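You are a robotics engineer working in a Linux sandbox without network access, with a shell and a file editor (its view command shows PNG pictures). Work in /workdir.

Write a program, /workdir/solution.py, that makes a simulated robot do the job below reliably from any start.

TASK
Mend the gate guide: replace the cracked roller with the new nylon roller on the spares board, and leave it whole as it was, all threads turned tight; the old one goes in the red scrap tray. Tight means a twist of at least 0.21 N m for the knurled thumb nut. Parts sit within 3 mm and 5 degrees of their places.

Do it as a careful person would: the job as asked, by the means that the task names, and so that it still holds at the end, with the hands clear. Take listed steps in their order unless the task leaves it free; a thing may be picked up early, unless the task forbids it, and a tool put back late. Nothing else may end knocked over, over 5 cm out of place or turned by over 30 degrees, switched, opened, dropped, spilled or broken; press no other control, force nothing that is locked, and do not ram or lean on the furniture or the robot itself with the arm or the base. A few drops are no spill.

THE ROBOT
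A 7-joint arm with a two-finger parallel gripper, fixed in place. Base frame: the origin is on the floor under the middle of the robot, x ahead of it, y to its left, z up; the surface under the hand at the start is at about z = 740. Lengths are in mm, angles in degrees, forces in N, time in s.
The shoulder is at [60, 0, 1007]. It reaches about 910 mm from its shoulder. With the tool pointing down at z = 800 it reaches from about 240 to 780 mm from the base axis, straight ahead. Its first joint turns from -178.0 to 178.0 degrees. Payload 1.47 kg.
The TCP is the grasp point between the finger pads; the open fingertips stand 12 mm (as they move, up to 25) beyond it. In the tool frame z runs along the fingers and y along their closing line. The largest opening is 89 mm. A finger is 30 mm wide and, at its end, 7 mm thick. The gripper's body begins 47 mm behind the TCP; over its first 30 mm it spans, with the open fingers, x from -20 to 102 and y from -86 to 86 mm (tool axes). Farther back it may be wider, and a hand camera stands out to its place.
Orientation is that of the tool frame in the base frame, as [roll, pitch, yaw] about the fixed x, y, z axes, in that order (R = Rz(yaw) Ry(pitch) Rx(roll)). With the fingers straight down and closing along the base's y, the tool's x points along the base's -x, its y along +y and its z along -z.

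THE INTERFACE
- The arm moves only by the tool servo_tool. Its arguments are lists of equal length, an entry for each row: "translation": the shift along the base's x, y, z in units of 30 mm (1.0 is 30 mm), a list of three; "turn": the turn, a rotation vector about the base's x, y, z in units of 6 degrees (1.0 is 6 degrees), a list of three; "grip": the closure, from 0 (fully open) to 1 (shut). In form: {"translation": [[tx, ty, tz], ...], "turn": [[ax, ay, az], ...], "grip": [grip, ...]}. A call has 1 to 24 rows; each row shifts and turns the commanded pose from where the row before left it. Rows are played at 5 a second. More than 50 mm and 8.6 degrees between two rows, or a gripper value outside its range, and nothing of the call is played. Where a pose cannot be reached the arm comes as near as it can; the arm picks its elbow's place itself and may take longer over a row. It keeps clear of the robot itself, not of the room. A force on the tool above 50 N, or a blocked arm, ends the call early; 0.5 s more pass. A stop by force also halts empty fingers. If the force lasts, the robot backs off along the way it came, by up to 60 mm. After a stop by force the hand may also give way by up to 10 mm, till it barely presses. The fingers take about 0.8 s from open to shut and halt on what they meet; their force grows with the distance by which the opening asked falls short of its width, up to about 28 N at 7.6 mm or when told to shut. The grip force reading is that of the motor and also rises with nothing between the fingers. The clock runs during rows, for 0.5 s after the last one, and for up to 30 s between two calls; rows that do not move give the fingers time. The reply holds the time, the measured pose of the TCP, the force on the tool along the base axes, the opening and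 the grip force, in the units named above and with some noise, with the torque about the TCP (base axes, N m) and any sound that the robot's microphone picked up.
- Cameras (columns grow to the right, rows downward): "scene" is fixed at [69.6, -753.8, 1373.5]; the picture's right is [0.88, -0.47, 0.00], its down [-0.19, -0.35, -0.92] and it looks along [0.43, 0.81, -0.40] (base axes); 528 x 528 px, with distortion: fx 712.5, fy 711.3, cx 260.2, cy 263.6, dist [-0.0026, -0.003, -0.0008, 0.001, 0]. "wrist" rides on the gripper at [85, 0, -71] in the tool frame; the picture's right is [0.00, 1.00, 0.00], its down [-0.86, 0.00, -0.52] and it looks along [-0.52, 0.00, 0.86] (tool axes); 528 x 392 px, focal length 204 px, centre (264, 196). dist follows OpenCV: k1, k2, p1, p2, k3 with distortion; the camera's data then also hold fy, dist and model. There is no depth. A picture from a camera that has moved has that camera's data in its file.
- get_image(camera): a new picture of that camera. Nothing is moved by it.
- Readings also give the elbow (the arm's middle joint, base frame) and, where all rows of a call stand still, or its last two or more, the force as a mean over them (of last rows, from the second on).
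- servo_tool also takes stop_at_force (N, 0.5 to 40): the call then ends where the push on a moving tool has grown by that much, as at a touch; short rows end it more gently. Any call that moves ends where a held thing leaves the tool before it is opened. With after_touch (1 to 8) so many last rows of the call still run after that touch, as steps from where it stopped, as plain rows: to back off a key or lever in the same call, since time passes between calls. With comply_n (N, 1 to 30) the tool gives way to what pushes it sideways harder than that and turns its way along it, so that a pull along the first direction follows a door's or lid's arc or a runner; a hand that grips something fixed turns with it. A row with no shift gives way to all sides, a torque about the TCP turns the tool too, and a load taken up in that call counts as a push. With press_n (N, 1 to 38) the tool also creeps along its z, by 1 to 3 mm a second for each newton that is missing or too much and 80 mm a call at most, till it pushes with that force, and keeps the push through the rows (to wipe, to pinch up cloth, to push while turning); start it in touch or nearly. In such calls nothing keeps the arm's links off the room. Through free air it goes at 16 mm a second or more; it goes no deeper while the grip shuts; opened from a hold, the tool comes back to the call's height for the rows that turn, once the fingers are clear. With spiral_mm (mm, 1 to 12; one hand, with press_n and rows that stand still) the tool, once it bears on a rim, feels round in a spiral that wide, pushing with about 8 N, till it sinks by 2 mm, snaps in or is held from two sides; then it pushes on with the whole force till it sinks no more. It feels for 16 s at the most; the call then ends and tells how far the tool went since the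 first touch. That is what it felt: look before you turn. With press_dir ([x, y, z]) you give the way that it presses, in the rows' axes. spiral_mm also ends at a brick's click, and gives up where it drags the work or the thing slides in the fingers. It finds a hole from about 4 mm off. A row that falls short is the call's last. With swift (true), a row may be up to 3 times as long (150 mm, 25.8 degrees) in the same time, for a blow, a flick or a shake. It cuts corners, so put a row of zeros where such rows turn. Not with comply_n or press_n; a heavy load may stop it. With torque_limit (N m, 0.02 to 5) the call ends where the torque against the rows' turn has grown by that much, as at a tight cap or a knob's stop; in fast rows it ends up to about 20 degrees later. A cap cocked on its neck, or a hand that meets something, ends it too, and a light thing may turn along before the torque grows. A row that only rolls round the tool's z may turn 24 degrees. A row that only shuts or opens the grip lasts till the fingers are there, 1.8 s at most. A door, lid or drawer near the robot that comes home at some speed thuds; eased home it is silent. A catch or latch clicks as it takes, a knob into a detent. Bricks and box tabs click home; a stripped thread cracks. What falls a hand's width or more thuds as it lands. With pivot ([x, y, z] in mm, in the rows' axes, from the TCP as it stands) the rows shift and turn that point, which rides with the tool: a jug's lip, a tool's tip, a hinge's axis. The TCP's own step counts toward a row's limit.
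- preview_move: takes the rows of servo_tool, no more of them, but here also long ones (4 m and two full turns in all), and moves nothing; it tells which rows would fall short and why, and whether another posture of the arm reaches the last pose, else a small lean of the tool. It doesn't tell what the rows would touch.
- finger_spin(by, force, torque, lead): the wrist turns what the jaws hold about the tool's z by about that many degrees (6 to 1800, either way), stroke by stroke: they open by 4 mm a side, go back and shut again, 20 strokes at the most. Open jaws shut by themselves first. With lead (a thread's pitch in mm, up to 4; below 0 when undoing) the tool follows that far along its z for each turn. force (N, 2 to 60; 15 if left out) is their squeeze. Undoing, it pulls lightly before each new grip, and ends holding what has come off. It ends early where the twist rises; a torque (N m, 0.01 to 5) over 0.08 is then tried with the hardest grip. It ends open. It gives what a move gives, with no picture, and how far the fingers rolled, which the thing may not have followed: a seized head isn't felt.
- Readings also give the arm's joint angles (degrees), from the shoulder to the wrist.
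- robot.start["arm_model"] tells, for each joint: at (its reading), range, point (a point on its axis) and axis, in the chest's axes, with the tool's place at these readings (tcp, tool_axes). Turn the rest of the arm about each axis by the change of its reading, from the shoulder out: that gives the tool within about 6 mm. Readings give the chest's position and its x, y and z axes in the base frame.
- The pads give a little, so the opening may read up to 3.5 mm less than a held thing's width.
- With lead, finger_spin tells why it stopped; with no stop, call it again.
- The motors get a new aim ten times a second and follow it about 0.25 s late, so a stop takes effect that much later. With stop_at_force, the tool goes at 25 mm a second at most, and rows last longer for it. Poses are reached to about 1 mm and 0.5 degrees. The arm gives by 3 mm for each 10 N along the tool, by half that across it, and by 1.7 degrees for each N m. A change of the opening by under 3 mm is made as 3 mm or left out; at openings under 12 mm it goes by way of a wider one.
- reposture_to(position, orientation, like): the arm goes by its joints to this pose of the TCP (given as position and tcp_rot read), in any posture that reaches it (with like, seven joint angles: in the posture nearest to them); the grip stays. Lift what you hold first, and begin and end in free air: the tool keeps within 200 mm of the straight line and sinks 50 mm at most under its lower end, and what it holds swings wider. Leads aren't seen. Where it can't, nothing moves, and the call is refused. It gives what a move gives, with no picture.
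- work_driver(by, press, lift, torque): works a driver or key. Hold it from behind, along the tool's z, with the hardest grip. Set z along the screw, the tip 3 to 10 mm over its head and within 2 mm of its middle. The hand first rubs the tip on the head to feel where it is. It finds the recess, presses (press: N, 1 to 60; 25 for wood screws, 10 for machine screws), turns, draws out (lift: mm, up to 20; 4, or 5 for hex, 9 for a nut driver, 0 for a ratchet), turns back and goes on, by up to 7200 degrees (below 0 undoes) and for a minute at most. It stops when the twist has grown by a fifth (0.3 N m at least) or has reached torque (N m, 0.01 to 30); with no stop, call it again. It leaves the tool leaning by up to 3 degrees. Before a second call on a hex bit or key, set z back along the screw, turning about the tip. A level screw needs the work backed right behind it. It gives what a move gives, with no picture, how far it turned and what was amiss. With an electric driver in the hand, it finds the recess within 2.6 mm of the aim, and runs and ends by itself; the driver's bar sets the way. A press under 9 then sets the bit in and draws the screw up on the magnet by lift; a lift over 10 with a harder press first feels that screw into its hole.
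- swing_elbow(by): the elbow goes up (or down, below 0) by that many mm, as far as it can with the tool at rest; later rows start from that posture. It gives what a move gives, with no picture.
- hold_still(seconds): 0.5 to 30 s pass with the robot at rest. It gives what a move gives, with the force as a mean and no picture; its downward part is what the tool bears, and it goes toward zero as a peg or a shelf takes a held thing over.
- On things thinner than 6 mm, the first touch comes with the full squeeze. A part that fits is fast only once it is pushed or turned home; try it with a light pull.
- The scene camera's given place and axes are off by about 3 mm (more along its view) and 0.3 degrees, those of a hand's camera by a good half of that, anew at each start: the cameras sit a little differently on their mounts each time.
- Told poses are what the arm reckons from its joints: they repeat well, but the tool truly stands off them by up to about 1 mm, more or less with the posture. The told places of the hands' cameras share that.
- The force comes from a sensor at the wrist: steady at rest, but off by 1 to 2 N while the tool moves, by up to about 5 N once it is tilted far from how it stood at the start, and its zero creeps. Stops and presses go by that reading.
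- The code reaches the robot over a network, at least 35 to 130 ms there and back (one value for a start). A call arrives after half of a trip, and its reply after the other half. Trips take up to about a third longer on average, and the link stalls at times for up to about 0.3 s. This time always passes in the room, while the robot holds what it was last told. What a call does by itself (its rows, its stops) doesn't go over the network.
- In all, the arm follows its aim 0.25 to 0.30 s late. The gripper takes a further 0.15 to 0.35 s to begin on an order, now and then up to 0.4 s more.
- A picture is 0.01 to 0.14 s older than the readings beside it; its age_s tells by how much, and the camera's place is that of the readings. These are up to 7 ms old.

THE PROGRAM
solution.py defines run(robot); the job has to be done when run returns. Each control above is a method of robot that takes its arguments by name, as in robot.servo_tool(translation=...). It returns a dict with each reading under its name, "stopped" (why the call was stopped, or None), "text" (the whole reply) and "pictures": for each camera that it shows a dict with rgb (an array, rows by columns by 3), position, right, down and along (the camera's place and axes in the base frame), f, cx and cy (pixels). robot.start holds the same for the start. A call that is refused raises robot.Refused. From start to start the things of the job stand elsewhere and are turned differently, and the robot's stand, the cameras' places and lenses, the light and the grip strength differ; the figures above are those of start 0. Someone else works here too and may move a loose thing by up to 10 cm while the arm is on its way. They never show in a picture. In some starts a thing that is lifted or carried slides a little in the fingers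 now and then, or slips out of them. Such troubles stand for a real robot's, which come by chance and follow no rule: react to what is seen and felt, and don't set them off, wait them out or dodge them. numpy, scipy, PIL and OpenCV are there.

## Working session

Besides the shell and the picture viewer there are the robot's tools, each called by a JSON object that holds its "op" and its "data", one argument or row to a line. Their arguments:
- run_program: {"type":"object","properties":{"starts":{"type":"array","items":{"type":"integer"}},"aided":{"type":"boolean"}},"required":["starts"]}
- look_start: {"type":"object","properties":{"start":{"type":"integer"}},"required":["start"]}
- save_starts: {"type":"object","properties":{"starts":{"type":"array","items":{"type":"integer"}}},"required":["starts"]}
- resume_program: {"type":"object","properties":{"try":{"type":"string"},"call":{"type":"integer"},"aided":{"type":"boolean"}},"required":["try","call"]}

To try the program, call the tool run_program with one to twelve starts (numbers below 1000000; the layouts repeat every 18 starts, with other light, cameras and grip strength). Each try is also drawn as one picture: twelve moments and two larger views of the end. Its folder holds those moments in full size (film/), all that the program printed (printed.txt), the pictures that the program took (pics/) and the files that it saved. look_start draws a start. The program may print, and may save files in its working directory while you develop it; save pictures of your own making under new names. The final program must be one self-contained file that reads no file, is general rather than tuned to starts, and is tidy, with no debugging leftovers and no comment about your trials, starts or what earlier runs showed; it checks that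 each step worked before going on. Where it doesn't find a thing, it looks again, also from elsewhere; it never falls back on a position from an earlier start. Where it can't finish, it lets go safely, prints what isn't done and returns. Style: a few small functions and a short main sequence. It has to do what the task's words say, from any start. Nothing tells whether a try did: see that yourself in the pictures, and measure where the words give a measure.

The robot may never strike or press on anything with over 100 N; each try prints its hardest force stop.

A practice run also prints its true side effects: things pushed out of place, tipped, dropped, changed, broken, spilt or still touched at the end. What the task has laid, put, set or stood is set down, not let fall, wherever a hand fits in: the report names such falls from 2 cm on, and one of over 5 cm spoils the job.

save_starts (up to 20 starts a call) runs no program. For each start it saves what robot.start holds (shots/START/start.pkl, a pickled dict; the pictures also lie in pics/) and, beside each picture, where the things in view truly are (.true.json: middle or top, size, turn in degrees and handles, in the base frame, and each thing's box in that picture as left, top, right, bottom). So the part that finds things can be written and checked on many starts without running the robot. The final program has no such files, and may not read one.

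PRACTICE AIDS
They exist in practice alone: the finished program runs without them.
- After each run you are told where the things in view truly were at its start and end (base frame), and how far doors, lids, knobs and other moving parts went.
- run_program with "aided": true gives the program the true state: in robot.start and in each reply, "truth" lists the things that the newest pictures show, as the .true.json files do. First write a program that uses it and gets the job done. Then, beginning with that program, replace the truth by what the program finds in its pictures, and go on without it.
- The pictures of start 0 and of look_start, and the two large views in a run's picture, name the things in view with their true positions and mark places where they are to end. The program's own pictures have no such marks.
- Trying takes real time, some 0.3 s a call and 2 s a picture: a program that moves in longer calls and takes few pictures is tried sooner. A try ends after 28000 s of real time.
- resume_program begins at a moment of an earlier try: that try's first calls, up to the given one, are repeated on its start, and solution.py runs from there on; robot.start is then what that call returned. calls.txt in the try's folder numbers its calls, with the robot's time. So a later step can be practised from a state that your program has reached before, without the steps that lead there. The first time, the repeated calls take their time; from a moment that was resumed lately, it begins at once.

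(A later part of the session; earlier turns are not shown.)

View /workdir/runs/035_start2/film.png

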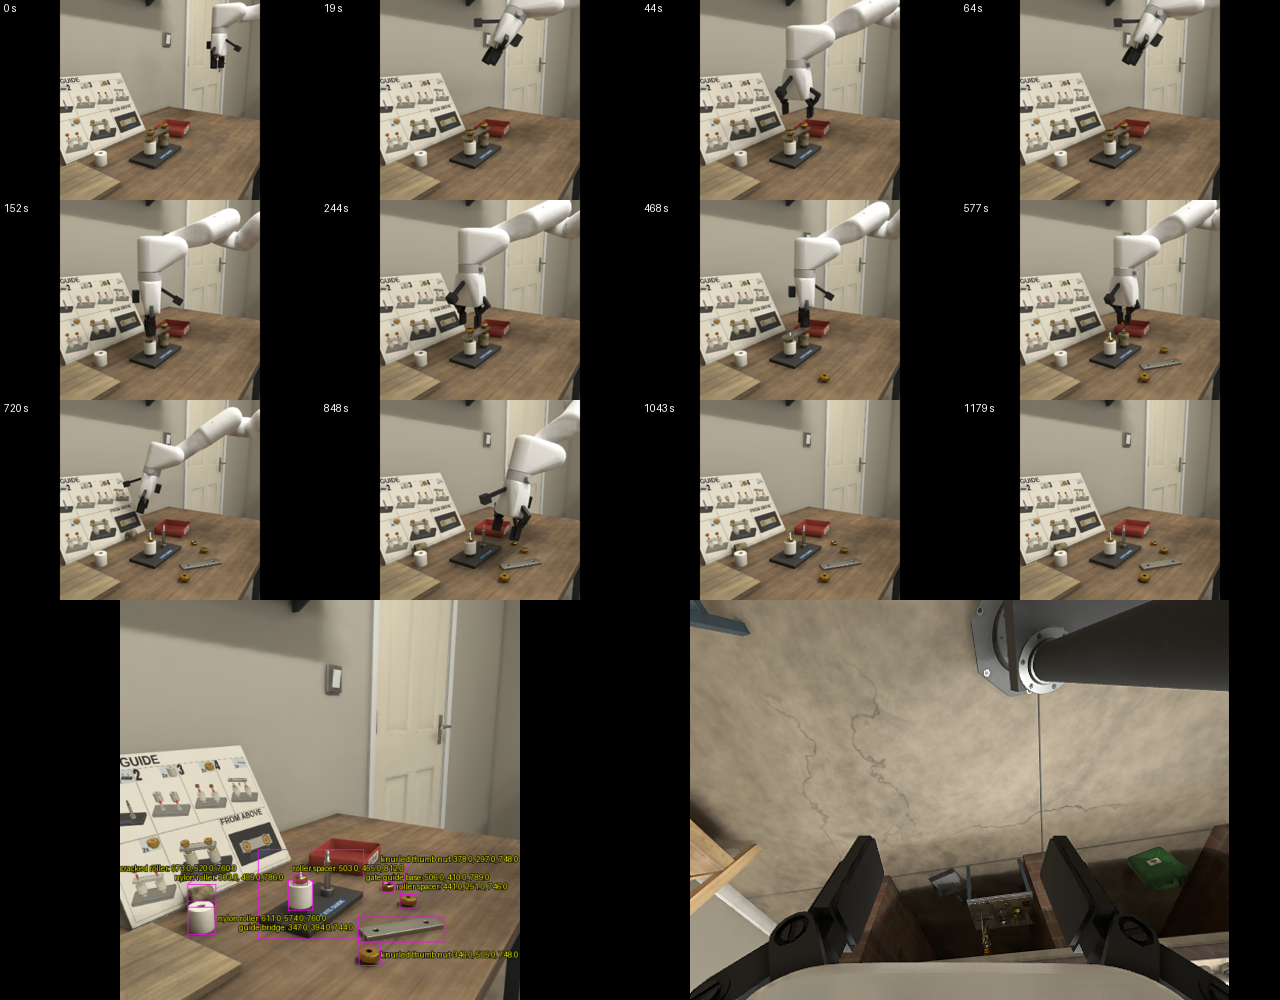

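```bash
cd /workdir && cat src/1_head.py src/2_vision.py
```

```text
"""Mend the gate guide: swap its cracked roller for the new one and screw it together again.

Everything is found with the wrist camera, by fitting the outlines of simple solids to its
pictures. Lengths are in mm, angles in degrees. The pose of a thing or of the hand is the array
[x, y, z, yaw, tilt]: yaw is a heading, and tilt leans the thing's axis (or the fingers) that way.
"""
import itertools
import math

import cv2
import numpy as np
from scipy import ndimage
from scipy.optimize import least_squares
from scipy.spatial.transform import Rotation

TABLE = 740.0
STUD_TIP = TABLE + 98
NUT_RISE = 7.0                         # from a tight nut up to one that rests on the first thread
PITCH = 1.25
TIGHT = 0.3                            # N m, with a margin over the 0.21 asked for
CLOSE_LOOK = TABLE + 155               # TCP height for pictures of the guide
SURVEY = TABLE + 330                   # TCP height at which the hand clears the placard
SHOULDER = np.array([60.0, 0.0, 1007.0])
CAMERA = np.array([85.0, 0.0, -71.0])  # in the tool frame
FULL_OPENING = 89.0
LEAN_BACK, LEAN_OUT = -28, 62          # as far as the hand can lean when it is down at the table
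TRIES = 5
UP = np.array([0.0, 0.0, 1.0])
X, Y, Z, YAW, TILT = range(5)


class Mishap(Exception):
    """A step didn't work, and is worth another try."""


# ---------------------------------------------------------------- geometry

def wrap(angle, period=360):
    return (angle + period / 2) % period - period / 2


def heading(yaw):
    return np.array([math.cos(math.radians(yaw)), math.sin(math.radians(yaw)), 0.0])


def bearing(point):
    return math.degrees(math.atan2(point[Y] - SHOULDER[Y], point[X] - SHOULDER[X]))


def gap(a, b):
    """Level distance between two points or poses."""
    return math.hypot(a[X] - b[X], a[Y] - b[Y])


def gaps(some, others):
    """Level distances between all pairs from two sets of points."""
    return np.linalg.norm(np.atleast_2d(some)[:, None, :2] - np.atleast_2d(others)[:, :2], axis=2)


def pose_of(point, z, yaw=0.0, tilt=0.0):
    return np.array([point[X], point[Y], z, yaw, tilt], float)


def shifted(pose, shift):
    return pose + np.r_[shift, 0.0, 0.0]


def thing_axes(pose):
    return Rotation.from_euler("ZY", pose[3:], degrees=True).as_matrix()


def tool_axes(pose):
    return thing_axes(pose * [1, 1, 1, 1, -1]) * [1, -1, -1]


def placed(points, pose):
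    return points @ thing_axes(pose).T + pose[:3]


def hand_pose(point, offset, yaw, lean=0.0):
    """The hand's pose that brings a place in the tool frame to a point."""
    pose = pose_of(point, point[Z], bearing(point) + wrap(yaw - bearing(point)), lean)
    return shifted(pose, -tool_axes(pose) @ offset)


def corners(low, high):
    return np.array(list(itertools.product(*zip(low, high))), float)


def block(*size, step=1000):
    """Points all through a block."""
    return np.array(list(itertools.product(*(np.linspace(-s / 2, s / 2, math.ceil(s / step) + 1) for s in size))))


def cylinder(diameter, height, step=1000):
    """Rings of points round a cylinder."""
    return np.array([heading(a) * diameter / 2 + z for a in range(0, 360, 12) for z in block(0, 0, height, step=step)])


def grid(middle, half, z, step=4):
    """A level square of points, rows along x."""
    x, y = np.mgrid[-half:half + 1:step, -half:half + 1:step]
    return np.dstack([x + middle[X], y + middle[Y], np.full(x.shape, z)])


def fingertip(opening):
    """How far the fingertips stand beyond the TCP: the fingers swing on 55 mm links."""
    return math.sqrt(55 ** 2 - (opening / 2 - 9) ** 2) - 30


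def hand_boxes(opening):
    """Boxes (low, high) in the tool frame: fingers and knuckles, then body, camera and wrist."""
    y, tip = opening / 2, fingertip(opening)
    right = [((-15, y, -10), (15, y + 9, tip)), ((-18, y - 3, -47), (18, y + 26, -10))]
    left = [((lo[X], -hi[Y], lo[Z]), (hi[X], -lo[Y], hi[Z])) for lo, hi in right]
    return np.array(right + left + [((-24, -y - 42, -80), (30, y + 42, -47)), ((30, -24, -130), (103, 24, -47)),
                                    ((-56, -58, -215), (56, 58, -80)), ((-118, -70, -290), (56, 70, -215))], float)


def over_table(pose, boxes):
    """The TCP height at which the boxes would touch the table."""
    rise = tool_axes(pose)[Z]
    return TABLE - (boxes * rise).min(axis=1).sum(axis=1).min()


def over_things(pose, boxes, points, margin):
    """The TCP height down to which the boxes, coming from above, keep a margin from the points."""
    axes = tool_axes(pose)
    local = (points - [pose[X], pose[Y], 0]) @ axes
    ends = (local[:, None, None] - (boxes + [[-margin], [margin]])) / (axes[Z] + 1e-9)
    top, bottom = ends.max(axis=2).min(axis=2), ends.min(axis=2).max(axis=2)
    return top[top > bottom].max(initial=TABLE)


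def reachable(pose):
    """Whether the wrist, 247 behind the TCP and 76 to the shoulder's side, has room and reach."""
    along = tool_axes(pose)[:, Z]
    flange = pose[:3] - 247 * along - SHOULDER
    axial = flange @ along
    radial = np.linalg.norm(flange - axial * along)
    return (math.hypot(axial, radial - 76) < 640 and gap(flange, (0, 0)) > 230
            and abs(pose[YAW] - bearing(pose)) < 155)


class Thing:
    """A block (length, width, height) or a cylinder (diameter, height), with its pose once known."""

    def __init__(self, name, colour, size, outline=None, seat=None, collar=0.0, finger_room=1.5):
        self.name, self.colour, self.round = name, colour, len(size) == 2
        self.length, self.width, self.height = size[0], size[-2], size[-1]
        solid = cylinder if self.round else block
        self.body = solid(*size, step=8)
        self.outline = solid(*size) if outline is None else outline     # what shows, inside the chamfers
        self.seat = seat                                # its middle, along the guide and over the table
        self.collar = collar                            # how far it reaches below the body
        self.foot = self.height / 2 + collar
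        self.sag = self.height / 3                      # how far it may slide down in the fingers
        self.finger_room = finger_room                  # the fingers stay so far above its foot
        self.mounted, self.pose, self.roll = False, None, 0
        self.mirage = 0.0                               # how far above its seat it shows when it is on it

    def covers(self, point, margin=0.0):
        """Whether a point lies over or under this block."""
        along, across, _ = np.abs((point[:3] - self.pose[:3]) @ thing_axes(self.pose))
        return along < self.length / 2 - margin and across < self.width / 2 - margin

    def depth(self, pose):
        """How far its lowest point lies below its middle."""
        cos, sin = heading(pose[TILT])[:2]
        return max(self.height / 2 * abs(cos) + self.length / 2 * abs(sin), self.foot * cos)

    def lay(self, roll):
        """Takes a bar to lie flat, to lean sideways or, at 90, to stand on its edge. Only its top shows."""
        self.width, self.height = sorted((self.width, self.height), reverse=roll != 90)
        turn = Rotation.from_euler("x", wrap(roll, 90), degrees=True)
        self.body = turn.apply(block(self.length, self.width, self.height, step=8))
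        self.outline = turn.apply(block(self.length - 0.6, self.width + 0.3, 0) + (self.height / 2 - 0.6) * UP)
        self.roll, self.foot, self.finger_room = roll, self.body[:, Z].max(), max(self.height - 12, 1.5)


# ---------------------------------------------------------------- pictures

def ramp(values, zero, one):
    return np.clip((values - zero) / (one - zero), 0, 1)


def blur(image, sigma):
    return cv2.GaussianBlur(image, (0, 0), sigma)


def sample(image, pixels):
    return ndimage.map_coordinates(image, [pixels[..., 1], pixels[..., 0]], order=1)


def table_colour(rgb):
    """The shares of red, green and blue in the table, which is the warmest large area short of red."""
    colours = blur(rgb, 2).reshape(-1, 3)
    colours = colours[colours.mean(axis=1) > 40]
    colours /= colours.mean(axis=1, keepdims=True)
    colours = colours[colours[:, 1] > 0.9]
    warmth = colours @ (1, 0, -1)
    colour = np.median(colours[warmth >= np.percentile(warmth, 80)], axis=0)
    for _ in range(3):
        colour = np.median(colours[np.abs(colours - colour).max(axis=1) < 0.05], axis=0)
    return colour


class Camera:
    """What is learnt about the wrist camera."""

    def __init__(self):
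        self.mount = np.zeros(6)        # shift (mm) and turn (degrees) in its own axes
        self.wood = None                # the table's colour; while None, the next picture gives it


class Picture:
    """A wrist picture, with its colours taken relative to the table's."""

    def __init__(self, camera, data, opening):
        self.camera = camera
        self.place = np.array(data["position"], float)
        self.axes = np.column_stack([data["right"], data["down"], data["along"]])
        self.focal = np.array([data["f"], data.get("fy", data["f"])])
        self.centre = np.array([data["cx"], data["cy"]], float)
        rgb = data["rgb"].astype(np.float32)
        if data.get("dist") is not None:
            matrix = np.array([[self.focal[0], 0, data["cx"]], [0, self.focal[1], data["cy"]], [0, 0, 1]])
            rgb = cv2.undistort(rgb, matrix, np.array(data["dist"], float))
        self.visible = np.ones(rgb.shape[:2], np.float32)
        self.visible[int(self.centre[1] + 0.5 * self.focal[1]):] = 0
        from_tool = self.axes @ [[0, 1, 0], [-0.856, 0, -0.518], [-0.518, 0, 0.856]]
        for low, high in hand_boxes(opening)[:4]:
            self.hide((corners(low, high) - CAMERA) @ from_tool.T + self.place)
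        if camera.wood is None:
            camera.wood = table_colour(rgb)
        self.read_colours(rgb / camera.wood)

    def read_colours(self, rgb):
        """Soft masks for each colour, and edge images that are free of wood grain and shadows."""
        red, green, blue = cv2.split(blur(rgb, 0.7))
        light = (red + green + blue) / 3
        warm, olive, yellow = (blur(channel, 0.8) / (blur(light, 0.8) + 5) for channel in
                               (red - blue, 2 * green - red - blue, green - blue))
        wood = (np.abs(blur(warm, 2)) < 0.12) & (np.abs(blur(olive, 3)) < 0.04) & (self.visible > 0)
        level = np.median(light[wood]) if wood.sum() > 2000 else np.median(light)
        grey, brass = ramp(warm, -0.12, -0.22), ramp(yellow, 0.2, 0.35) * ramp(olive, -0.05, 0.1)
        glare = ramp(light, 185, 215) * cv2.dilate(blur(brass, 1), np.ones((17, 17)))
        self.masks = {"wood": wood.astype(np.float32), "grey": grey, "brass": np.maximum(brass, glare),
                      "white": grey * ramp(light / level, 1.0, 1.3), "red": ramp(olive, -0.2, -0.4),
                      "olive": ramp(blur(olive, 1), 0.04, 0.1) * (1 - brass)}
        scale = 0.5 * (level + light)
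        self.edges = {"grey": (blue - red) / level, "white": (blue - red) / level,
                      "brass": np.maximum(0.5 * (green - blue) / scale, 0.2 * ramp(light / level, 1.4, 2.6)),
                      "red": 0.5 * (red - green) / scale, "olive": 2 * blur(olive, 0.8)}
        shade = np.log(rgb.mean(axis=2, dtype=float) + 10)
        self.details = [blur(shade, size) - blur(shade, 4 * size) for size in (2.5, 1)]

    def project(self, points, mount=None):
        mount = self.camera.mount if mount is None else mount
        turn = Rotation.from_rotvec(mount[3:], degrees=True).as_matrix()
        local = ((points - self.place) @ self.axes - mount[:3]) @ turn
        return local[..., :2] / np.maximum(local[..., 2:], 1.0) * self.focal + self.centre

    def hide(self, points):
        """Leaves out what these points cover, with a rim round it."""
        hull = cv2.convexHull(self.project(points).clip(-5000, 5000).astype(np.int32))
        cv2.fillConvexPoly(self.visible, hull, 0)
        cv2.polylines(self.visible, [hull], True, 0, 8)

    def seen(self, colour, points):
        """How much each of these points shows the colour; 0 where it can't be seen."""
        return sample(self.masks[colour] * self.visible, self.project(points))

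    def cover(self, thing, pose):
        """How much of a thing at this pose shows its colour."""
        return self.seen(thing.colour, placed(thing.outline * 0.7, pose)).mean()

    def trace(self, solid, colour, pose, reach):
        """Points on a convex solid's outline, their outward normals in the picture, the pixels of
        the edges found within reach of them, and how far off these are (NaN where there is none)."""
        pixels = self.project(placed(solid, pose))
        hull = cv2.convexHull(pixels.astype(np.float32), returnPoints=False).ravel()
        hull = np.r_[hull, hull[0]]
        sides = np.diff(pixels[hull], axis=0)
        ends = np.r_[0, np.cumsum(np.linalg.norm(sides, axis=1))]
        steps = np.arange(0.5, ends[-1], max(2.0, ends[-1] / 250))
        points = np.column_stack([np.interp(steps, ends, solid[hull, k]) for k in range(3)])
        normals = sides[np.searchsorted(ends, steps) - 1][:, ::-1] * [1, -1]
        normals /= np.linalg.norm(normals, axis=1, keepdims=True)
        at = self.project(placed(points, pose))
        offsets = np.arange(-reach - 1.5, reach + 1.6, 0.5)
        lines = at[:, None] + normals[:, None] * offsets[:, None]
        clear = sample(self.visible, lines).min(axis=1) > 0.9
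        along = normals[:, None, ::-1] * [1, -1]
        profile = sum(sample(self.edges[colour], lines + k * along) for k in (-1, 0, 1)) / 3
        drop, offsets = profile[:, :-4] - profile[:, 4:], offsets[2:-2]
        best = np.argmax(drop[:, 1:-1], axis=1) + 1
        before, peak, after = (drop[np.arange(len(drop)), best + k] for k in (-1, 0, 1))
        off = offsets[best] + 0.25 * (after - before) / np.maximum(2 * peak - before - after, 1e-6)
        off[(peak < 0.035) | (peak < np.maximum(before, after))] = np.nan
        return points[clear], normals[clear], (at + normals * off[:, None])[clear], off[clear]


def fit(pictures, solids, pose, free, reaches=(8, 4, 2, 2), calibrate=False):
    """Moves the free entries of a pose (and, to calibrate, the camera's mount) till the outlines of
    the solids (points, colour) lie on edges. Gives the pose and the share of the outline that does."""
    camera, pose, free = pictures[0].camera, np.array(pose, float), list(free)
    likely = np.array([1.7, 1.7, 3.0, 0.2, 0.2, 0.2])

    def trace(reach):
        return [(picture, *picture.trace(*solid, pose, reach)) for picture in pictures for solid in solids]

    def misses(values, traces):
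        trial = pose.copy()
        trial[free] = values[:len(free)]
        mount = values[len(free):] if calibrate else None
        rows = [np.nan_to_num(((picture.project(placed(points, trial), mount) - edges) * normals).sum(axis=1))
                for picture, points, normals, edges, _ in traces]
        if not calibrate:                               # glare swells an outline all round
            rows = [row - 0.8 * row.sum() / max(len(row), 1) for row in rows]
        rows.append(0.02 * (trial - pose))
        return np.concatenate(rows + ([np.tile(0.15 * mount / likely, 20)] if calibrate else []))

    for reach in reaches:
        values = least_squares(misses, np.r_[pose[free], camera.mount if calibrate else []], args=(trace(reach),),
                               loss="cauchy", f_scale=reach / 4, max_nfev=8).x
        pose[free] = values[:len(free)]
        if calibrate:
            camera.mount = values[len(free):]
    off = np.concatenate([traced[-1] for traced in trace(3)])
    return pose, np.nan_to_num(np.exp(-0.5 * off ** 2)).sum() / max(len(off), 20 * len(pictures))


def fit_thing(pictures, thing, pose, free, reaches=(8, 4, 2, 2)):
    return fit(pictures, [(thing.outline, thing.colour)], pose, free, reaches)


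def track(picture, points, details, pose):
    """Shifts and turns a level pose till its points show the details that they showed before.
    Gives the pose and how alike they then are."""
    def seen(values, image):
        return sample(image, picture.project(placed(points, pose_of(values, pose[Z], values[2]))))

    values = pose[[X, Y, YAW]]
    for image, detail in zip(picture.details, details):
        values = least_squares(lambda step: seen(values + step, image) - detail, np.zeros(3),
                               loss="cauchy", f_scale=0.05, max_nfev=12).x + values
    return pose_of(values, pose[Z], values[2]), np.corrcoef(seen(values, image), detail)[0, 1]


def patches(pictures, thing, middle, half, heights, least, lone=1.0):
    """Poses, best first, at which all the pictures show a patch of the thing's colour and size.
    The same colour round about counts against a patch, with the weight lone."""
    x, y, _ = grid((0, 0), 4 * int(thing.length / 8 + 7), 0).transpose(2, 0, 1)
    guesses, scores = list(itertools.product(heights, [0] if thing.round else range(0, 180, 6))), []
    for height, group in itertools.groupby(guesses, key=lambda guess: guess[0]):
        points = grid(middle, half, height)
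        colour = np.min([picture.seen(thing.colour, points) for picture in pictures], axis=0)
        for u, v, _ in (heading(yaw) for _, yaw in group):
            out = (np.hypot(x, y) - thing.width / 2 if thing.round else
                   np.maximum(np.abs(x * u + y * v) - thing.length / 2, np.abs(y * u - x * v) - thing.width / 2))
            inside, around = out < 0, (out > min(thing.width / 5, 10)) & (out < 24)
            scores.append(cv2.filter2D(colour, -1, inside / inside.sum() - lone * around / around.sum()))
    score, which, found = np.max(scores, axis=0), np.argmax(scores, axis=0), []
    while score.max() > least and len(found) < 12:
        cell = np.unravel_index(score.argmax(), score.shape)
        found.append(pose_of(points[cell], *guesses[which[cell]]))
        score[np.linalg.norm(points - points[cell], axis=2) < max(30, thing.length / 2)] = 0
    return found


def bars(pictures, thing, middle, heights):
    """Level poses, best first, at which the pictures show edges on all four sides of a block."""
    level, cells, found = grid((0, 0), 200, thing.height / 2), (thing.length // 4, thing.width // 4), []
    for height, yaw in itertools.product(heights, thing.pose[YAW] + np.arange(-90, 90, 5)):
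        points, score = placed(level, pose_of(middle, height, yaw)), 0
        for picture in pictures:
            pixels = picture.project(points)
            image, visible = sample(picture.edges[thing.colour], pixels), sample(picture.visible, pixels)
            for axis, way in itertools.product((0, 1), (1, -1)):
                drop = visible * ramp(np.roll(image, way, axis) - np.roll(image, -way, axis), 0.02, 0.08)
                score += np.roll(ndimage.uniform_filter1d(drop, cells[1 - axis], 1 - axis), -way * cells[axis] // 2, axis)
        found.append((score.max(), pose_of(points.reshape(-1, 3)[score.argmax()], height, yaw)))
    return [pose for _, pose in sorted(found, key=lambda entry: -entry[0])]


def best_fit(pictures, part, point, likely):
    """The pose about a point, standing or fallen, in which a part fits the pictures best, and how well."""
    heights = TABLE + part.foot + np.arange(0, 100, 12)
    guesses = patches(pictures, part, point, 160, heights, 0.15) if part.round else bars(pictures, part, point, heights)
    turns = [(0, 0)] + [(yaw, 90) for yaw in range(0, 180, 30) if part.round]
    turns += [(yaw, 45) for yaw in range(0, 360, 45) if part.collar]    # resting on collar and rim
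    starts = ((0, ()), (0, (Z,)), (part.height / 2, ()))                # a guess may be the lit top alone
    best, best_quality = None, 0.45 if part.round else 0.56
    for guess in (likely[0], *guesses[:3], *likely[1:]):
        for (yaw, tilt), (lower, height) in itertools.product(turns, starts):
            free = (X, Y) if part.round and not tilt else (X, Y, YAW)
            pose = pose_of(guess, guess[Z] - part.foot - lower, guess[YAW] + yaw, tilt)
            pose, _ = fit_thing(pictures, part, shifted(pose, part.depth(pose) * UP), free + height, (7, 4))
            pose, quality = fit_thing(pictures, part, pose, (*free, Z) if part.round else range(5), (3, 3, 2))
            quality -= 0.05 * bool(tilt)
            if quality > best_quality and placed(part.outline, pose)[:, Z].min() > TABLE - 3:
                best, best_quality = pose, quality
        if best_quality > 0.78:
            break
    return best, best_quality


def recognise(pictures, part, point, likely):
    """A part's pose about a point, or None. Tells which way a nut's collar points and how a bar lies."""
    if not part.round:
        fits = []
        for roll in (0, 25, -25, 90):
            part.lay(roll)
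            pose, quality = best_fit(pictures, part, point, likely)
            fits.append((quality - 0.05 * bool(roll), roll, pose))
            if quality > 0.85:
                break
        _, roll, pose = max(fits, key=lambda entry: entry[0])
        part.lay(roll)
        return pose
    pose, _ = best_fit(pictures, part, point, likely)
    if pose is not None and part.collar and pose[TILT] == 90:
        collar = cylinder(8, 0) - (part.foot - 2) * UP
        return max(pose, pose * [1, 1, 1, 1, -1],
                   key=lambda way: sum(picture.seen(part.colour, placed(collar, way)).sum() for picture in pictures))
    return pose


def find_placard(picture, guide):
    """The middle and the turn of the leaning placard, from its lower edge behind the guide; or None."""
    points = grid(guide, 600, TABLE)
    white = (picture.seen("white", points) > 0.5) & ((points - guide[:3]) @ heading(bearing(guide)) > -40)
    white = ndimage.binary_opening(ndimage.binary_fill_holes(white), iterations=8)
    if not white.any():
        return None
    labels = ndimage.label(white)[0]
    nearest = labels[white][np.linalg.norm(points[white] - guide[:3], axis=1).argmin()]
    hull = cv2.approxPolyDP(cv2.convexHull(points[labels == nearest][:, :2].astype(np.float32)), 6, True)[:, 0]
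    sides = [(a, b) for a, b in zip(hull, np.roll(hull, -1, axis=0)) if gap(a, b) > 200]
    if not sides:
        return None
    a, b = min(sides, key=lambda side: gap(sum(side) / 2, guide))
    yaw = math.degrees(math.atan2(*(b - a)[::-1])) + 90
    return shifted(pose_of((a + b) / 2, TABLE + 132, yaw, 27), 67 * heading(yaw))
```

```bash
cd /workdir && cat src/3_arm.py src/4_bench.py
```

```text
# ---------------------------------------------------------------- the arm

class Arm:
    """Moves the hand on from the pose that it measures, and keeps track of the part that it holds."""

    def __init__(self, robot):
        self.robot, self.held = robot, None
        self.offset, self.slant = None, None        # the part's middle in the tool frame; its tilt plus the lean
        self.note(robot.start)
        self.asked = self.opening

    def note(self, reply):
        """Takes in a reply; gives why the call was stopped, or an empty text."""
        self.joints, self.opening = reply["joint angles"], reply["gripper_width"]
        self.axes = Rotation.from_euler("xyz", reply["tcp_rot"], degrees=True).as_matrix()
        position, (x, y, z) = reply["position"], self.axes.T
        yaw = bearing(position) + wrap(math.degrees(math.atan2(y[X], -y[Y])) - bearing(position))
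        if abs(yaw - bearing(position) + self.joints[6]) > 270:
            yaw -= math.copysign(360, self.joints[6])
        self.pose = pose_of(position, position[Z], yaw, math.degrees(math.atan2(x[Z], -z[Z])))
        if self.held:
            self.held.pose = self.carried(self.pose)
            if abs(self.opening - self.held.width) > 4:
                self.held = None
                raise Mishap("the fingers don't hold it")
        return reply["stopped"] or ""

    def carried(self, pose):
        """The held part's pose with the hand at this pose."""
        return np.r_[pose[:3] + tool_axes(pose) @ self.offset, pose[YAW], self.slant - pose[TILT]]

    def rows(self, poses):
        turns = Rotation.from_matrix([self.axes] + [tool_axes(pose) for pose in poses])
        return {"translation": (np.diff([self.pose, *poses], axis=0)[:, :3] / 30).tolist(),
                "turn": ((turns[1:] * turns[:-1].inv()).as_rotvec(degrees=True) / 6).tolist(),
                "grip": [float(np.clip(1 - self.asked / FULL_OPENING, 0, 1))] * len(poses)}

    def can_reach(self, pose):
        return "fall short" not in self.robot.preview_move(**self.rows(np.linspace(self.pose, pose, 13)[1:]))["text"]

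    def follow(self, path, speed, **options):
        """Goes through the poses in straight lines; tells whether the stop force, if any, was met."""
        poses = []
        for start, end in zip([self.pose, *path], path):
            count = max(np.linalg.norm((end - start)[:3]) * 5 / speed, np.linalg.norm((end - start)[3:]) / 8, 1)
            poses += list(np.linspace(start, end, math.ceil(count - 1e-6) + 1)[1:])
        rows = self.rows(poses)
        for first in range(0, len(poses), 24):
            stopped = self.note(self.robot.servo_tool(**{k: v[first:first + 24] for k, v in rows.items()}, **options))
            if stopped and not (options and "force on the tool changed" in stopped):
                raise Mishap(f"the arm was stopped: {stopped}")
            if stopped:
                return True
        return False

    def settle(self, pose):
        """Goes to a pose close by, and works off what the joints' friction leaves of the way."""
        for near in np.arange(0.4, 0.8, 0.05):
            if gap(self.pose, pose) < near and np.abs(self.pose - pose).max() < 1:
                return
            self.follow([pose, pose], 40)

    def feel(self, pose, force, speed=15):
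        """Goes to a pose slowly; tells whether it touched something on the way."""
        return self.follow([pose], speed, stop_at_force=force)

    def press(self, force):
        """Leaves the hand bearing lightly on what it has met."""
        self.note(self.robot.servo_tool(**self.rows([self.pose] * 8), press_n=force))

    def lift(self, height):
        """Goes straight up; lets go of a part that doesn't come along freely."""
        top = shifted(self.pose, height * UP)
        if not self.held:
            self.follow([top], 100)
        elif all(self.feel(top, 9, 25) for _ in range(2)):
            self.open(self.held.width + 16)
            raise Mishap("it is caught")

    def open(self, opening):
        self.held, self.asked = None, opening
        self.note(self.robot.servo_tool(translation=[[0, 0, 0]], turn=[[0, 0, 0]], grip=[1 - opening / FULL_OPENING]))

    def grip(self, part, tilt=0.0):
        self.open(0)
        self.hold(part, tilt)

    def hold(self, part, tilt=0.0):
        """Takes it that the shut fingers have the part, if the opening agrees."""
        if abs(self.opening - part.width) > 3:
            raise Mishap(f"the fingers shut to {self.opening} mm")
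        self.offset = (part.pose[:3] - self.pose[:3]) @ self.axes * [1, 0, 1]
        self.held, self.asked, self.slant = part, 0, tilt + self.pose[TILT]

    def spin(self, by, torque):
        """Screws the nut between the fingers down (or up, below 0); gives why that stopped."""
        self.held = None
        stopped = self.note(self.robot.finger_spin(by=by, lead=math.copysign(PITCH, by), force=25, torque=torque))
        self.asked = self.opening
        return stopped

    def straighten(self):
        """Brings the elbow back over the line from the shoulder to the hand, if the arm can."""
        turn = Rotation.from_matrix(self.axes).as_euler("xyz", degrees=True).tolist()
        like = [bearing(self.pose), -15, 0, 110, 0, 85, bearing(self.pose) - self.pose[YAW]]
        try:
            self.note(self.robot.reposture_to(position=self.pose[:3].tolist(), orientation=turn, like=like))
        except self.robot.Refused:
            print("the arm keeps its posture")

    def picture(self, camera):
        self.note(self.robot.hold_still(seconds=0.5))
        return Picture(camera, self.robot.get_image(camera="wrist")["pictures"]["wrist"], self.opening)


# ---------------------------------------------------------------- the bench

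def make_roller(name, colour, along):
    return Thing(name, colour, (40, 40), cylinder(39.5, 38.5), (along, 46), finger_room=18)


def make_spacer(along):
    return Thing("spacer", "brass", (24, 12), cylinder(23, 9), (along, 72))


def make_nut(along):
    return Thing("thumb nut", "brass", (30, 10), cylinder(28.5, 7.1), (along, 98), collar=6, finger_room=4)


class Bench:
    """Knows where the things are, looks for them, and takes the hand about among them."""

    def __init__(self, robot):
        self.arm, self.camera = Arm(robot), Camera()
        self.guide = Thing("guide", "grey", (190, 100, 12), block(187.4, 98.5, 0) + 4.5 * UP)
        self.tray = Thing("tray", "red", (150, 130, 35))
        self.tray.body = self.tray.body[(np.abs(self.tray.body[:, :2]) > (68, 58)).any(axis=1)]
        self.placard = Thing("placard", "white", (0, 460, 297))
        self.bridge = Thing("bridge", "grey", (136, 32, 8), seat=(0, 83))
        self.bridge.lay(0)
        self.nuts = [make_nut(45), make_nut(-45)]
        self.old, self.spacer = make_roller("cracked roller", "olive", 45), make_spacer(45)
        self.new = make_roller("new roller", "white", 45)
        self.sound = [make_roller("sound roller", "white", -45), make_spacer(-45)]
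        studs = [Thing("stud", "grey", (12, 86), seat=(along, 55)) for along in (45, -45)]
        self.things = [self.bridge, *self.nuts, self.old, self.spacer, *self.sound, *studs]
        for part in self.things:
            part.mounted = True
        self.things += [self.guide, self.tray, self.placard, self.new]
        self.spots = None                               # points on the table, with the free room round each
        self.bumps = np.zeros((0, 3))                   # where the fingers met something that wasn't seen
        self.marks = None                               # points on the guide's plate, with the details they show

    def seat_of(self, part):
        along, height = part.seat
        return pose_of(self.guide.pose[:3] + along * heading(self.guide.pose[YAW]), TABLE + height, self.guide.pose[YAW])

    def set_guide(self, pose):
        self.guide.pose = pose
        for part in self.things:
            if part.mounted:
                part.pose = self.seat_of(part)

    def others(self, *but):
        return [thing for thing in self.things if thing.pose is not None and thing not in but]

    def obstacles(self, *but):
        return np.vstack([self.bumps] + [placed(thing.body, thing.pose) for thing in self.others(*but)])

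    def go(self, goal, opening=FULL_OPENING):
        """Takes the hand over whatever is in the way to a pose, or as low over it as is clear.
        A held part is carried low, so that it would not fall far."""
        arm, part = self.arm, self.arm.held
        width = part.width if part else max(opening, arm.opening)
        between = np.array([(-15, -width / 2, -47), (15, width / 2, fingertip(min(opening, arm.opening)))])
        if part:
            local = (placed(np.vstack([part.body, [-part.foot * UP]]), part.pose) - arm.pose[:3]) @ arm.axes
            between = np.array([local.min(axis=0), local.max(axis=0)])
        boxes, points = np.vstack([hand_boxes(width), [between]]), self.obstacles(part)
        steps = max(gap(goal, arm.pose) / 10, np.linalg.norm((goal - arm.pose)[3:]) / 4, 1)
        path = np.linspace(arm.pose, goal, 2 * math.ceil(steps / 2) + 1)
        sag = part.sag if part else 0
        clear = [max(over_table(pose, boxes) + 22, over_things(pose, boxes, points, 10) + sag) for pose in path]
        end = pose_of(goal, max(goal[Z], clear[-1]), *goal[3:])
        path[:, Z] = np.maximum(ndimage.maximum_filter1d(clear, 5), TABLE if part else path[:, Z])
        if path[0, Z] > arm.pose[Z] + 2:
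            arm.lift(path[0, Z] - arm.pose[Z])
        arm.asked = 0 if part else opening
        arm.follow([*path[2::2], end], 110 if part else 200)

    def picture(self, *hidden):
        picture = self.arm.picture(self.camera)
        for thing in hidden:
            picture.hide(placed(thing.outline, thing.pose))
        return picture

    def overview(self, point, hidden=(), lean=30):
        """A picture from high up, from as nearly over the point as the arm reaches."""
        yaw = bearing(point)
        self.go(pose_of(SHOULDER + np.clip(gap(point, SHOULDER) - 40, 380, 680) * heading(yaw), SURVEY, yaw, lean))
        return self.picture(*hidden)

    def survey(self):
        """Finds the guide, the camera's true mount, the cracked roller, the placard and the free table."""
        self.arm.follow([pose_of(self.arm.pose, max(SURVEY, self.arm.pose[Z]), *self.arm.pose[3:])], 150)
        whole = [(self.guide.outline, "grey")] + [(part.outline + (part.seat[0], 0, part.seat[1] - 6), part.colour)
                                                  for part in (*self.nuts, self.bridge)]
        self.find_guide(whole)
        self.camera.wood = None
        above = self.overview(self.guide.pose)
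        self.placard.pose = find_placard(above, self.guide.pose)
        pictures = []
        for turn in (-135, -45, 45, 135):
            self.go(pose_of(self.guide.pose, CLOSE_LOOK + 25, bearing(self.guide.pose) + turn))
            pictures.append(self.picture())
        pose, quality = fit(pictures, whole, self.guide.pose, (X, Y, YAW), (10, 6, 3, 2, 2), calibrate=True)
        if quality < 0.5:
            raise Mishap("the guide doesn't show clearly")
        self.set_guide(fit(pictures, whole[1:3], pose, (X, Y, YAW), (2, 2))[0])
        self.map_table([above, *pictures])
        self.tell_rollers_apart(pictures)
        self.learn_plate()
        for nut in self.nuts:
            nut.mirage += self.rise_of(nut)

    def find_guide(self, whole):
        start = bearing(self.arm.pose)
        for turn in (0, -40, 40, -80, 80, -120):
            point = SHOULDER + 520 * heading(np.clip(start + turn * math.copysign(1, start), -130, 130))
            self.camera.wood = None
            picture = self.overview(point)
            for guess in patches([picture], self.guide, point, 560, [TABLE + 6], 0.4):
                guess[YAW] = bearing(guess) + wrap(guess[YAW] - bearing(guess), 180)
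                pose, quality = fit([picture], whole[:3], guess, (X, Y, YAW))
                nuts = [shifted(pose, nut.seat[0] * heading(pose[YAW]) + (nut.seat[1] - 6) * UP) for nut in self.nuts]
                if quality > 0.4 and sum(map(picture.cover, self.nuts, nuts)) > 0.9:
                    return self.set_guide(pose)
        raise Mishap("the guide isn't to be seen")

    def map_table(self, pictures):
        points = grid(self.guide.pose, 400, TABLE)
        wood = np.max([picture.seen("wood", points) for picture in pictures], axis=0) > 0.5
        room = 4 * ndimage.distance_transform_edt(np.pad(ndimage.binary_closing(wood, iterations=2), 1))[1:-1, 1:-1]
        self.spots = np.column_stack([points[::4, ::4].reshape(-1, 3), room[::4, ::4].ravel()])

    def room_at(self, points):
        """How far bare table reached round each of these points when it was mapped."""
        return self.spots[gaps(self.spots, points).argmin(axis=0), 3]

    def tell_rollers_apart(self, pictures):
        """The cracked roller is the discoloured one."""
        for picture in pictures:
            for part in (self.bridge, *self.nuts):
                picture.hide(placed(part.body, part.pose))
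        old, sound = (sum((picture.seen("olive", points) - picture.seen("white", points)).mean() for picture in pictures)
                      for points in (placed(part.body * 0.8, part.pose) for part in (self.old, self.sound[0])))
        if abs(old - sound) < 0.1:
            raise Mishap("it doesn't show which roller is cracked")
        if old < sound:
            for part in (self.old, self.new, self.spacer, *self.sound):
                part.seat = (-part.seat[0], part.seat[1])
            self.set_guide(self.guide.pose)

    def close_look(self, *hidden):
        """A picture from the one place over the guide that all its measures are taken from."""
        if max(abs(self.arm.joints[2]), abs(self.arm.joints[4])) > 70:
            self.go(pose_of(SHOULDER + 400 * heading(bearing(self.guide.pose)), SURVEY, self.guide.pose[YAW]))
            self.arm.straighten()
        self.go(pose_of(self.guide.pose, CLOSE_LOOK, self.guide.pose[YAW]))
        picture = self.picture(*hidden)
        return picture, *fit_thing([picture], self.guide, self.guide.pose, (X, Y, YAW), (10, 5, 2, 2))

    def learn_plate(self):
        """Notes the look of the guide's plate, which from then on stands for the studs."""
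        picture, pose, quality = self.close_look(*(part for part in self.things if part.mounted))
        if quality < 0.45 or gap(pose, self.guide.pose) > 4:
            raise Mishap("the guide has moved")
        points = block(self.guide.length + 6, self.guide.width + 6, 0, step=1.5) + self.guide.height / 2 * UP
        pixels = picture.project(placed(points, self.guide.pose))
        clear = sample(picture.visible, pixels) > 0.9
        self.marks = points[clear], [sample(image, pixels[clear]) for image in picture.details]

    def look_at_guide(self):
        """Measures the guide's place anew, as it is loose and shifts while it is worked on."""
        for _ in range(TRIES):
            picture, pose, _ = self.close_look()
            pose, likeness = max((track(picture, *self.marks, guess) for guess in (pose, self.guide.pose)),
                                 key=lambda result: result[1])
            if likeness > 0.55:
                near = gap(pose, self.guide.pose) < 8
                self.set_guide(pose)
                if near:
                    return picture
                continue
            picture = self.overview(self.guide.pose)
            for guess in patches([picture], self.guide, self.guide.pose, 280, [TABLE + 6], 0.4)[:1]:
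                guess[YAW] = self.guide.pose[YAW] + wrap(guess[YAW] - self.guide.pose[YAW], 180)
                self.set_guide(fit_thing([picture], self.guide, guess, (X, Y, YAW))[0])
        raise Mishap("the guide isn't to be seen")

    def rise_of(self, part):
        """How far above its seat a part shows on its stud."""
        picture = self.look_at_guide()
        seat = self.seat_of(part)
        part.pose, quality = max((fit_thing([picture], part, shifted(seat, rise * UP), (Z,), (4, 2, 2)) for rise in (0, 4, 8)),
                                 key=lambda result: result[1])
        if quality < 0.4 or picture.cover(part, part.pose) < 0.4 or not self.seated(part):
            part.pose, part.mounted = seat, False
            self.find(part)
        if not part.mounted:
            raise Mishap("it isn't on its stud")
        return part.pose[Z] - seat[Z] - part.mirage

    def seated(self, part):
        seat = self.seat_of(part)
        askew = not part.round and abs(wrap(part.pose[YAW] - seat[YAW], 180)) > 4
        return gap(part.pose, seat) < 4 and not askew and -6 < part.pose[Z] - seat[Z] < (12 if part.collar else 6)

    def find_tray(self):
        """Looks for the tray round the guide, and measures it from over it."""
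        for aside in (0, 0, 250, 0, -250, 0):
            point = self.guide.pose if self.tray.pose is None else self.tray.pose
            point = point[:3] + aside * heading(bearing(point) + 90)
            picture = self.overview(point)
            for guess in patches([picture], self.tray, point, 480, [TABLE + 17.5], 0.5)[:1]:
                self.tray.pose, quality = max((fit_thing([picture], self.tray, guess + (0, 0, 0, turn, 0), (X, Y, YAW))
                                               for turn in (0, 90)), key=lambda result: result[1])
                if quality > 0.35 and gap(self.tray.pose, point) < 120:
                    return
        raise Mishap("the scrap tray isn't to be seen")

    def find(self, part):
        """Finds a part: near where it was last, or else by looking over the bench."""
        if part.pose is not None and (self.examine(part, part.pose) or self.examine(part, self.guide.pose)):
            return
        hidden, tried = self.look_alikes(part) + [self.guide] * (part is self.bridge), []
        for turn, (out, lean) in itertools.product((0, 28, -28, 56, -56), ((gap(self.guide.pose, SHOULDER), 30), (480, 5))):
            point = SHOULDER + out * heading(bearing(self.guide.pose) + turn)
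            picture = self.overview(point, hidden, lean)
            guesses = [guess for guess in patches([picture], part, point, 520, [TABLE + part.height + 5], 0.2, lone=2)
                       if self.within_reach(guess) and all(gap(guess, other) > 40 for other in tried)]
            for guess in guesses[:3]:
                if self.examine(part, guess):
                    return
                tried.append(guess)
        raise Mishap("it isn't to be seen")

    def take_stock(self):
        """Measures the loose parts anew, as a mishap may have shifted them."""
        for part in (*self.nuts, self.spacer, self.bridge, self.new):
            if part.pose is not None and not part.mounted:
                self.examine(part, part.pose)

    def look_alikes(self, part):
        """The things that could be taken for the part."""
        return [thing for thing in self.others(part) if thing is self.placard or (thing.round and part.round
                and thing.colour == part.colour)]

    def within_reach(self, point):
        """Whether a point is neither too near, nor too far, nor by the wall behind the placard."""
        placard = self.placard.pose
        return 200 < gap(point, (0, 0)) and gap(point, SHOULDER) < 880 and (placard is None or (point - placard)[:3] @ heading(placard[YAW]) < 50)

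    def at_rest(self, part, pose):
        """The pose seen, set onto the guide's plate, the tray's floor, the spares board or the table."""
        if self.guide.covers(pose) or self.tray.covers(pose):
            floor = TABLE + (12 if self.guide.covers(pose) else 4)
        else:
            floor = TABLE + (15 if pose[Z] - part.depth(pose) > TABLE + 7 else 0)
        if abs(pose[TILT]) < 2.5:
            pose[TILT] = 0
        if part.collar and not pose[TILT] and pose[Z] < floor + part.foot - 2.6:
            pose[TILT] = 180
        if pose[TILT] % 45 == 0 and abs(floor + part.depth(pose) - pose[Z]) < 6:
            pose[Z] = floor + part.depth(pose)
        return pose

    def examine(self, part, near, again=True):
        """Looks for a part from two sides of a place, and notes its pose if it is there.
        One that shows some way off is measured again from over it."""
        point, out = pose_of(near, TABLE + 25)[:3], bearing(near)
        boxes, points = hand_boxes(FULL_OPENING), self.obstacles(part)
        for lean, turn, back in itertools.product((15, 30, 45, 55, -5, -25), (0, 45, -45), (105, 150)):
            views = [hand_pose(point, (10, side, back), out + turn, lean) for side in (-60, 60)]
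            if all(reachable(view) and over_things(view, boxes, points, 12) < view[Z] + 20 for view in views):
                break
        else:
            return False
        pictures = []
        for view in views:
            self.go(view)
            pictures.append(self.picture(*self.look_alikes(part)))
        pose = recognise(pictures, part, point, [near, self.seat_of(part)])
        if pose is None or not self.within_reach(pose):
            return False
        if pose[Z] - part.depth(pose) > TABLE + 25 and not self.guide.covers(pose, -25):    # nothing would bear it
            return False
        part.pose = self.at_rest(part, pose)
        part.mounted = self.seated(part)
        return gap(pose, near) < 30 or not again or self.examine(part, pose, False)
```

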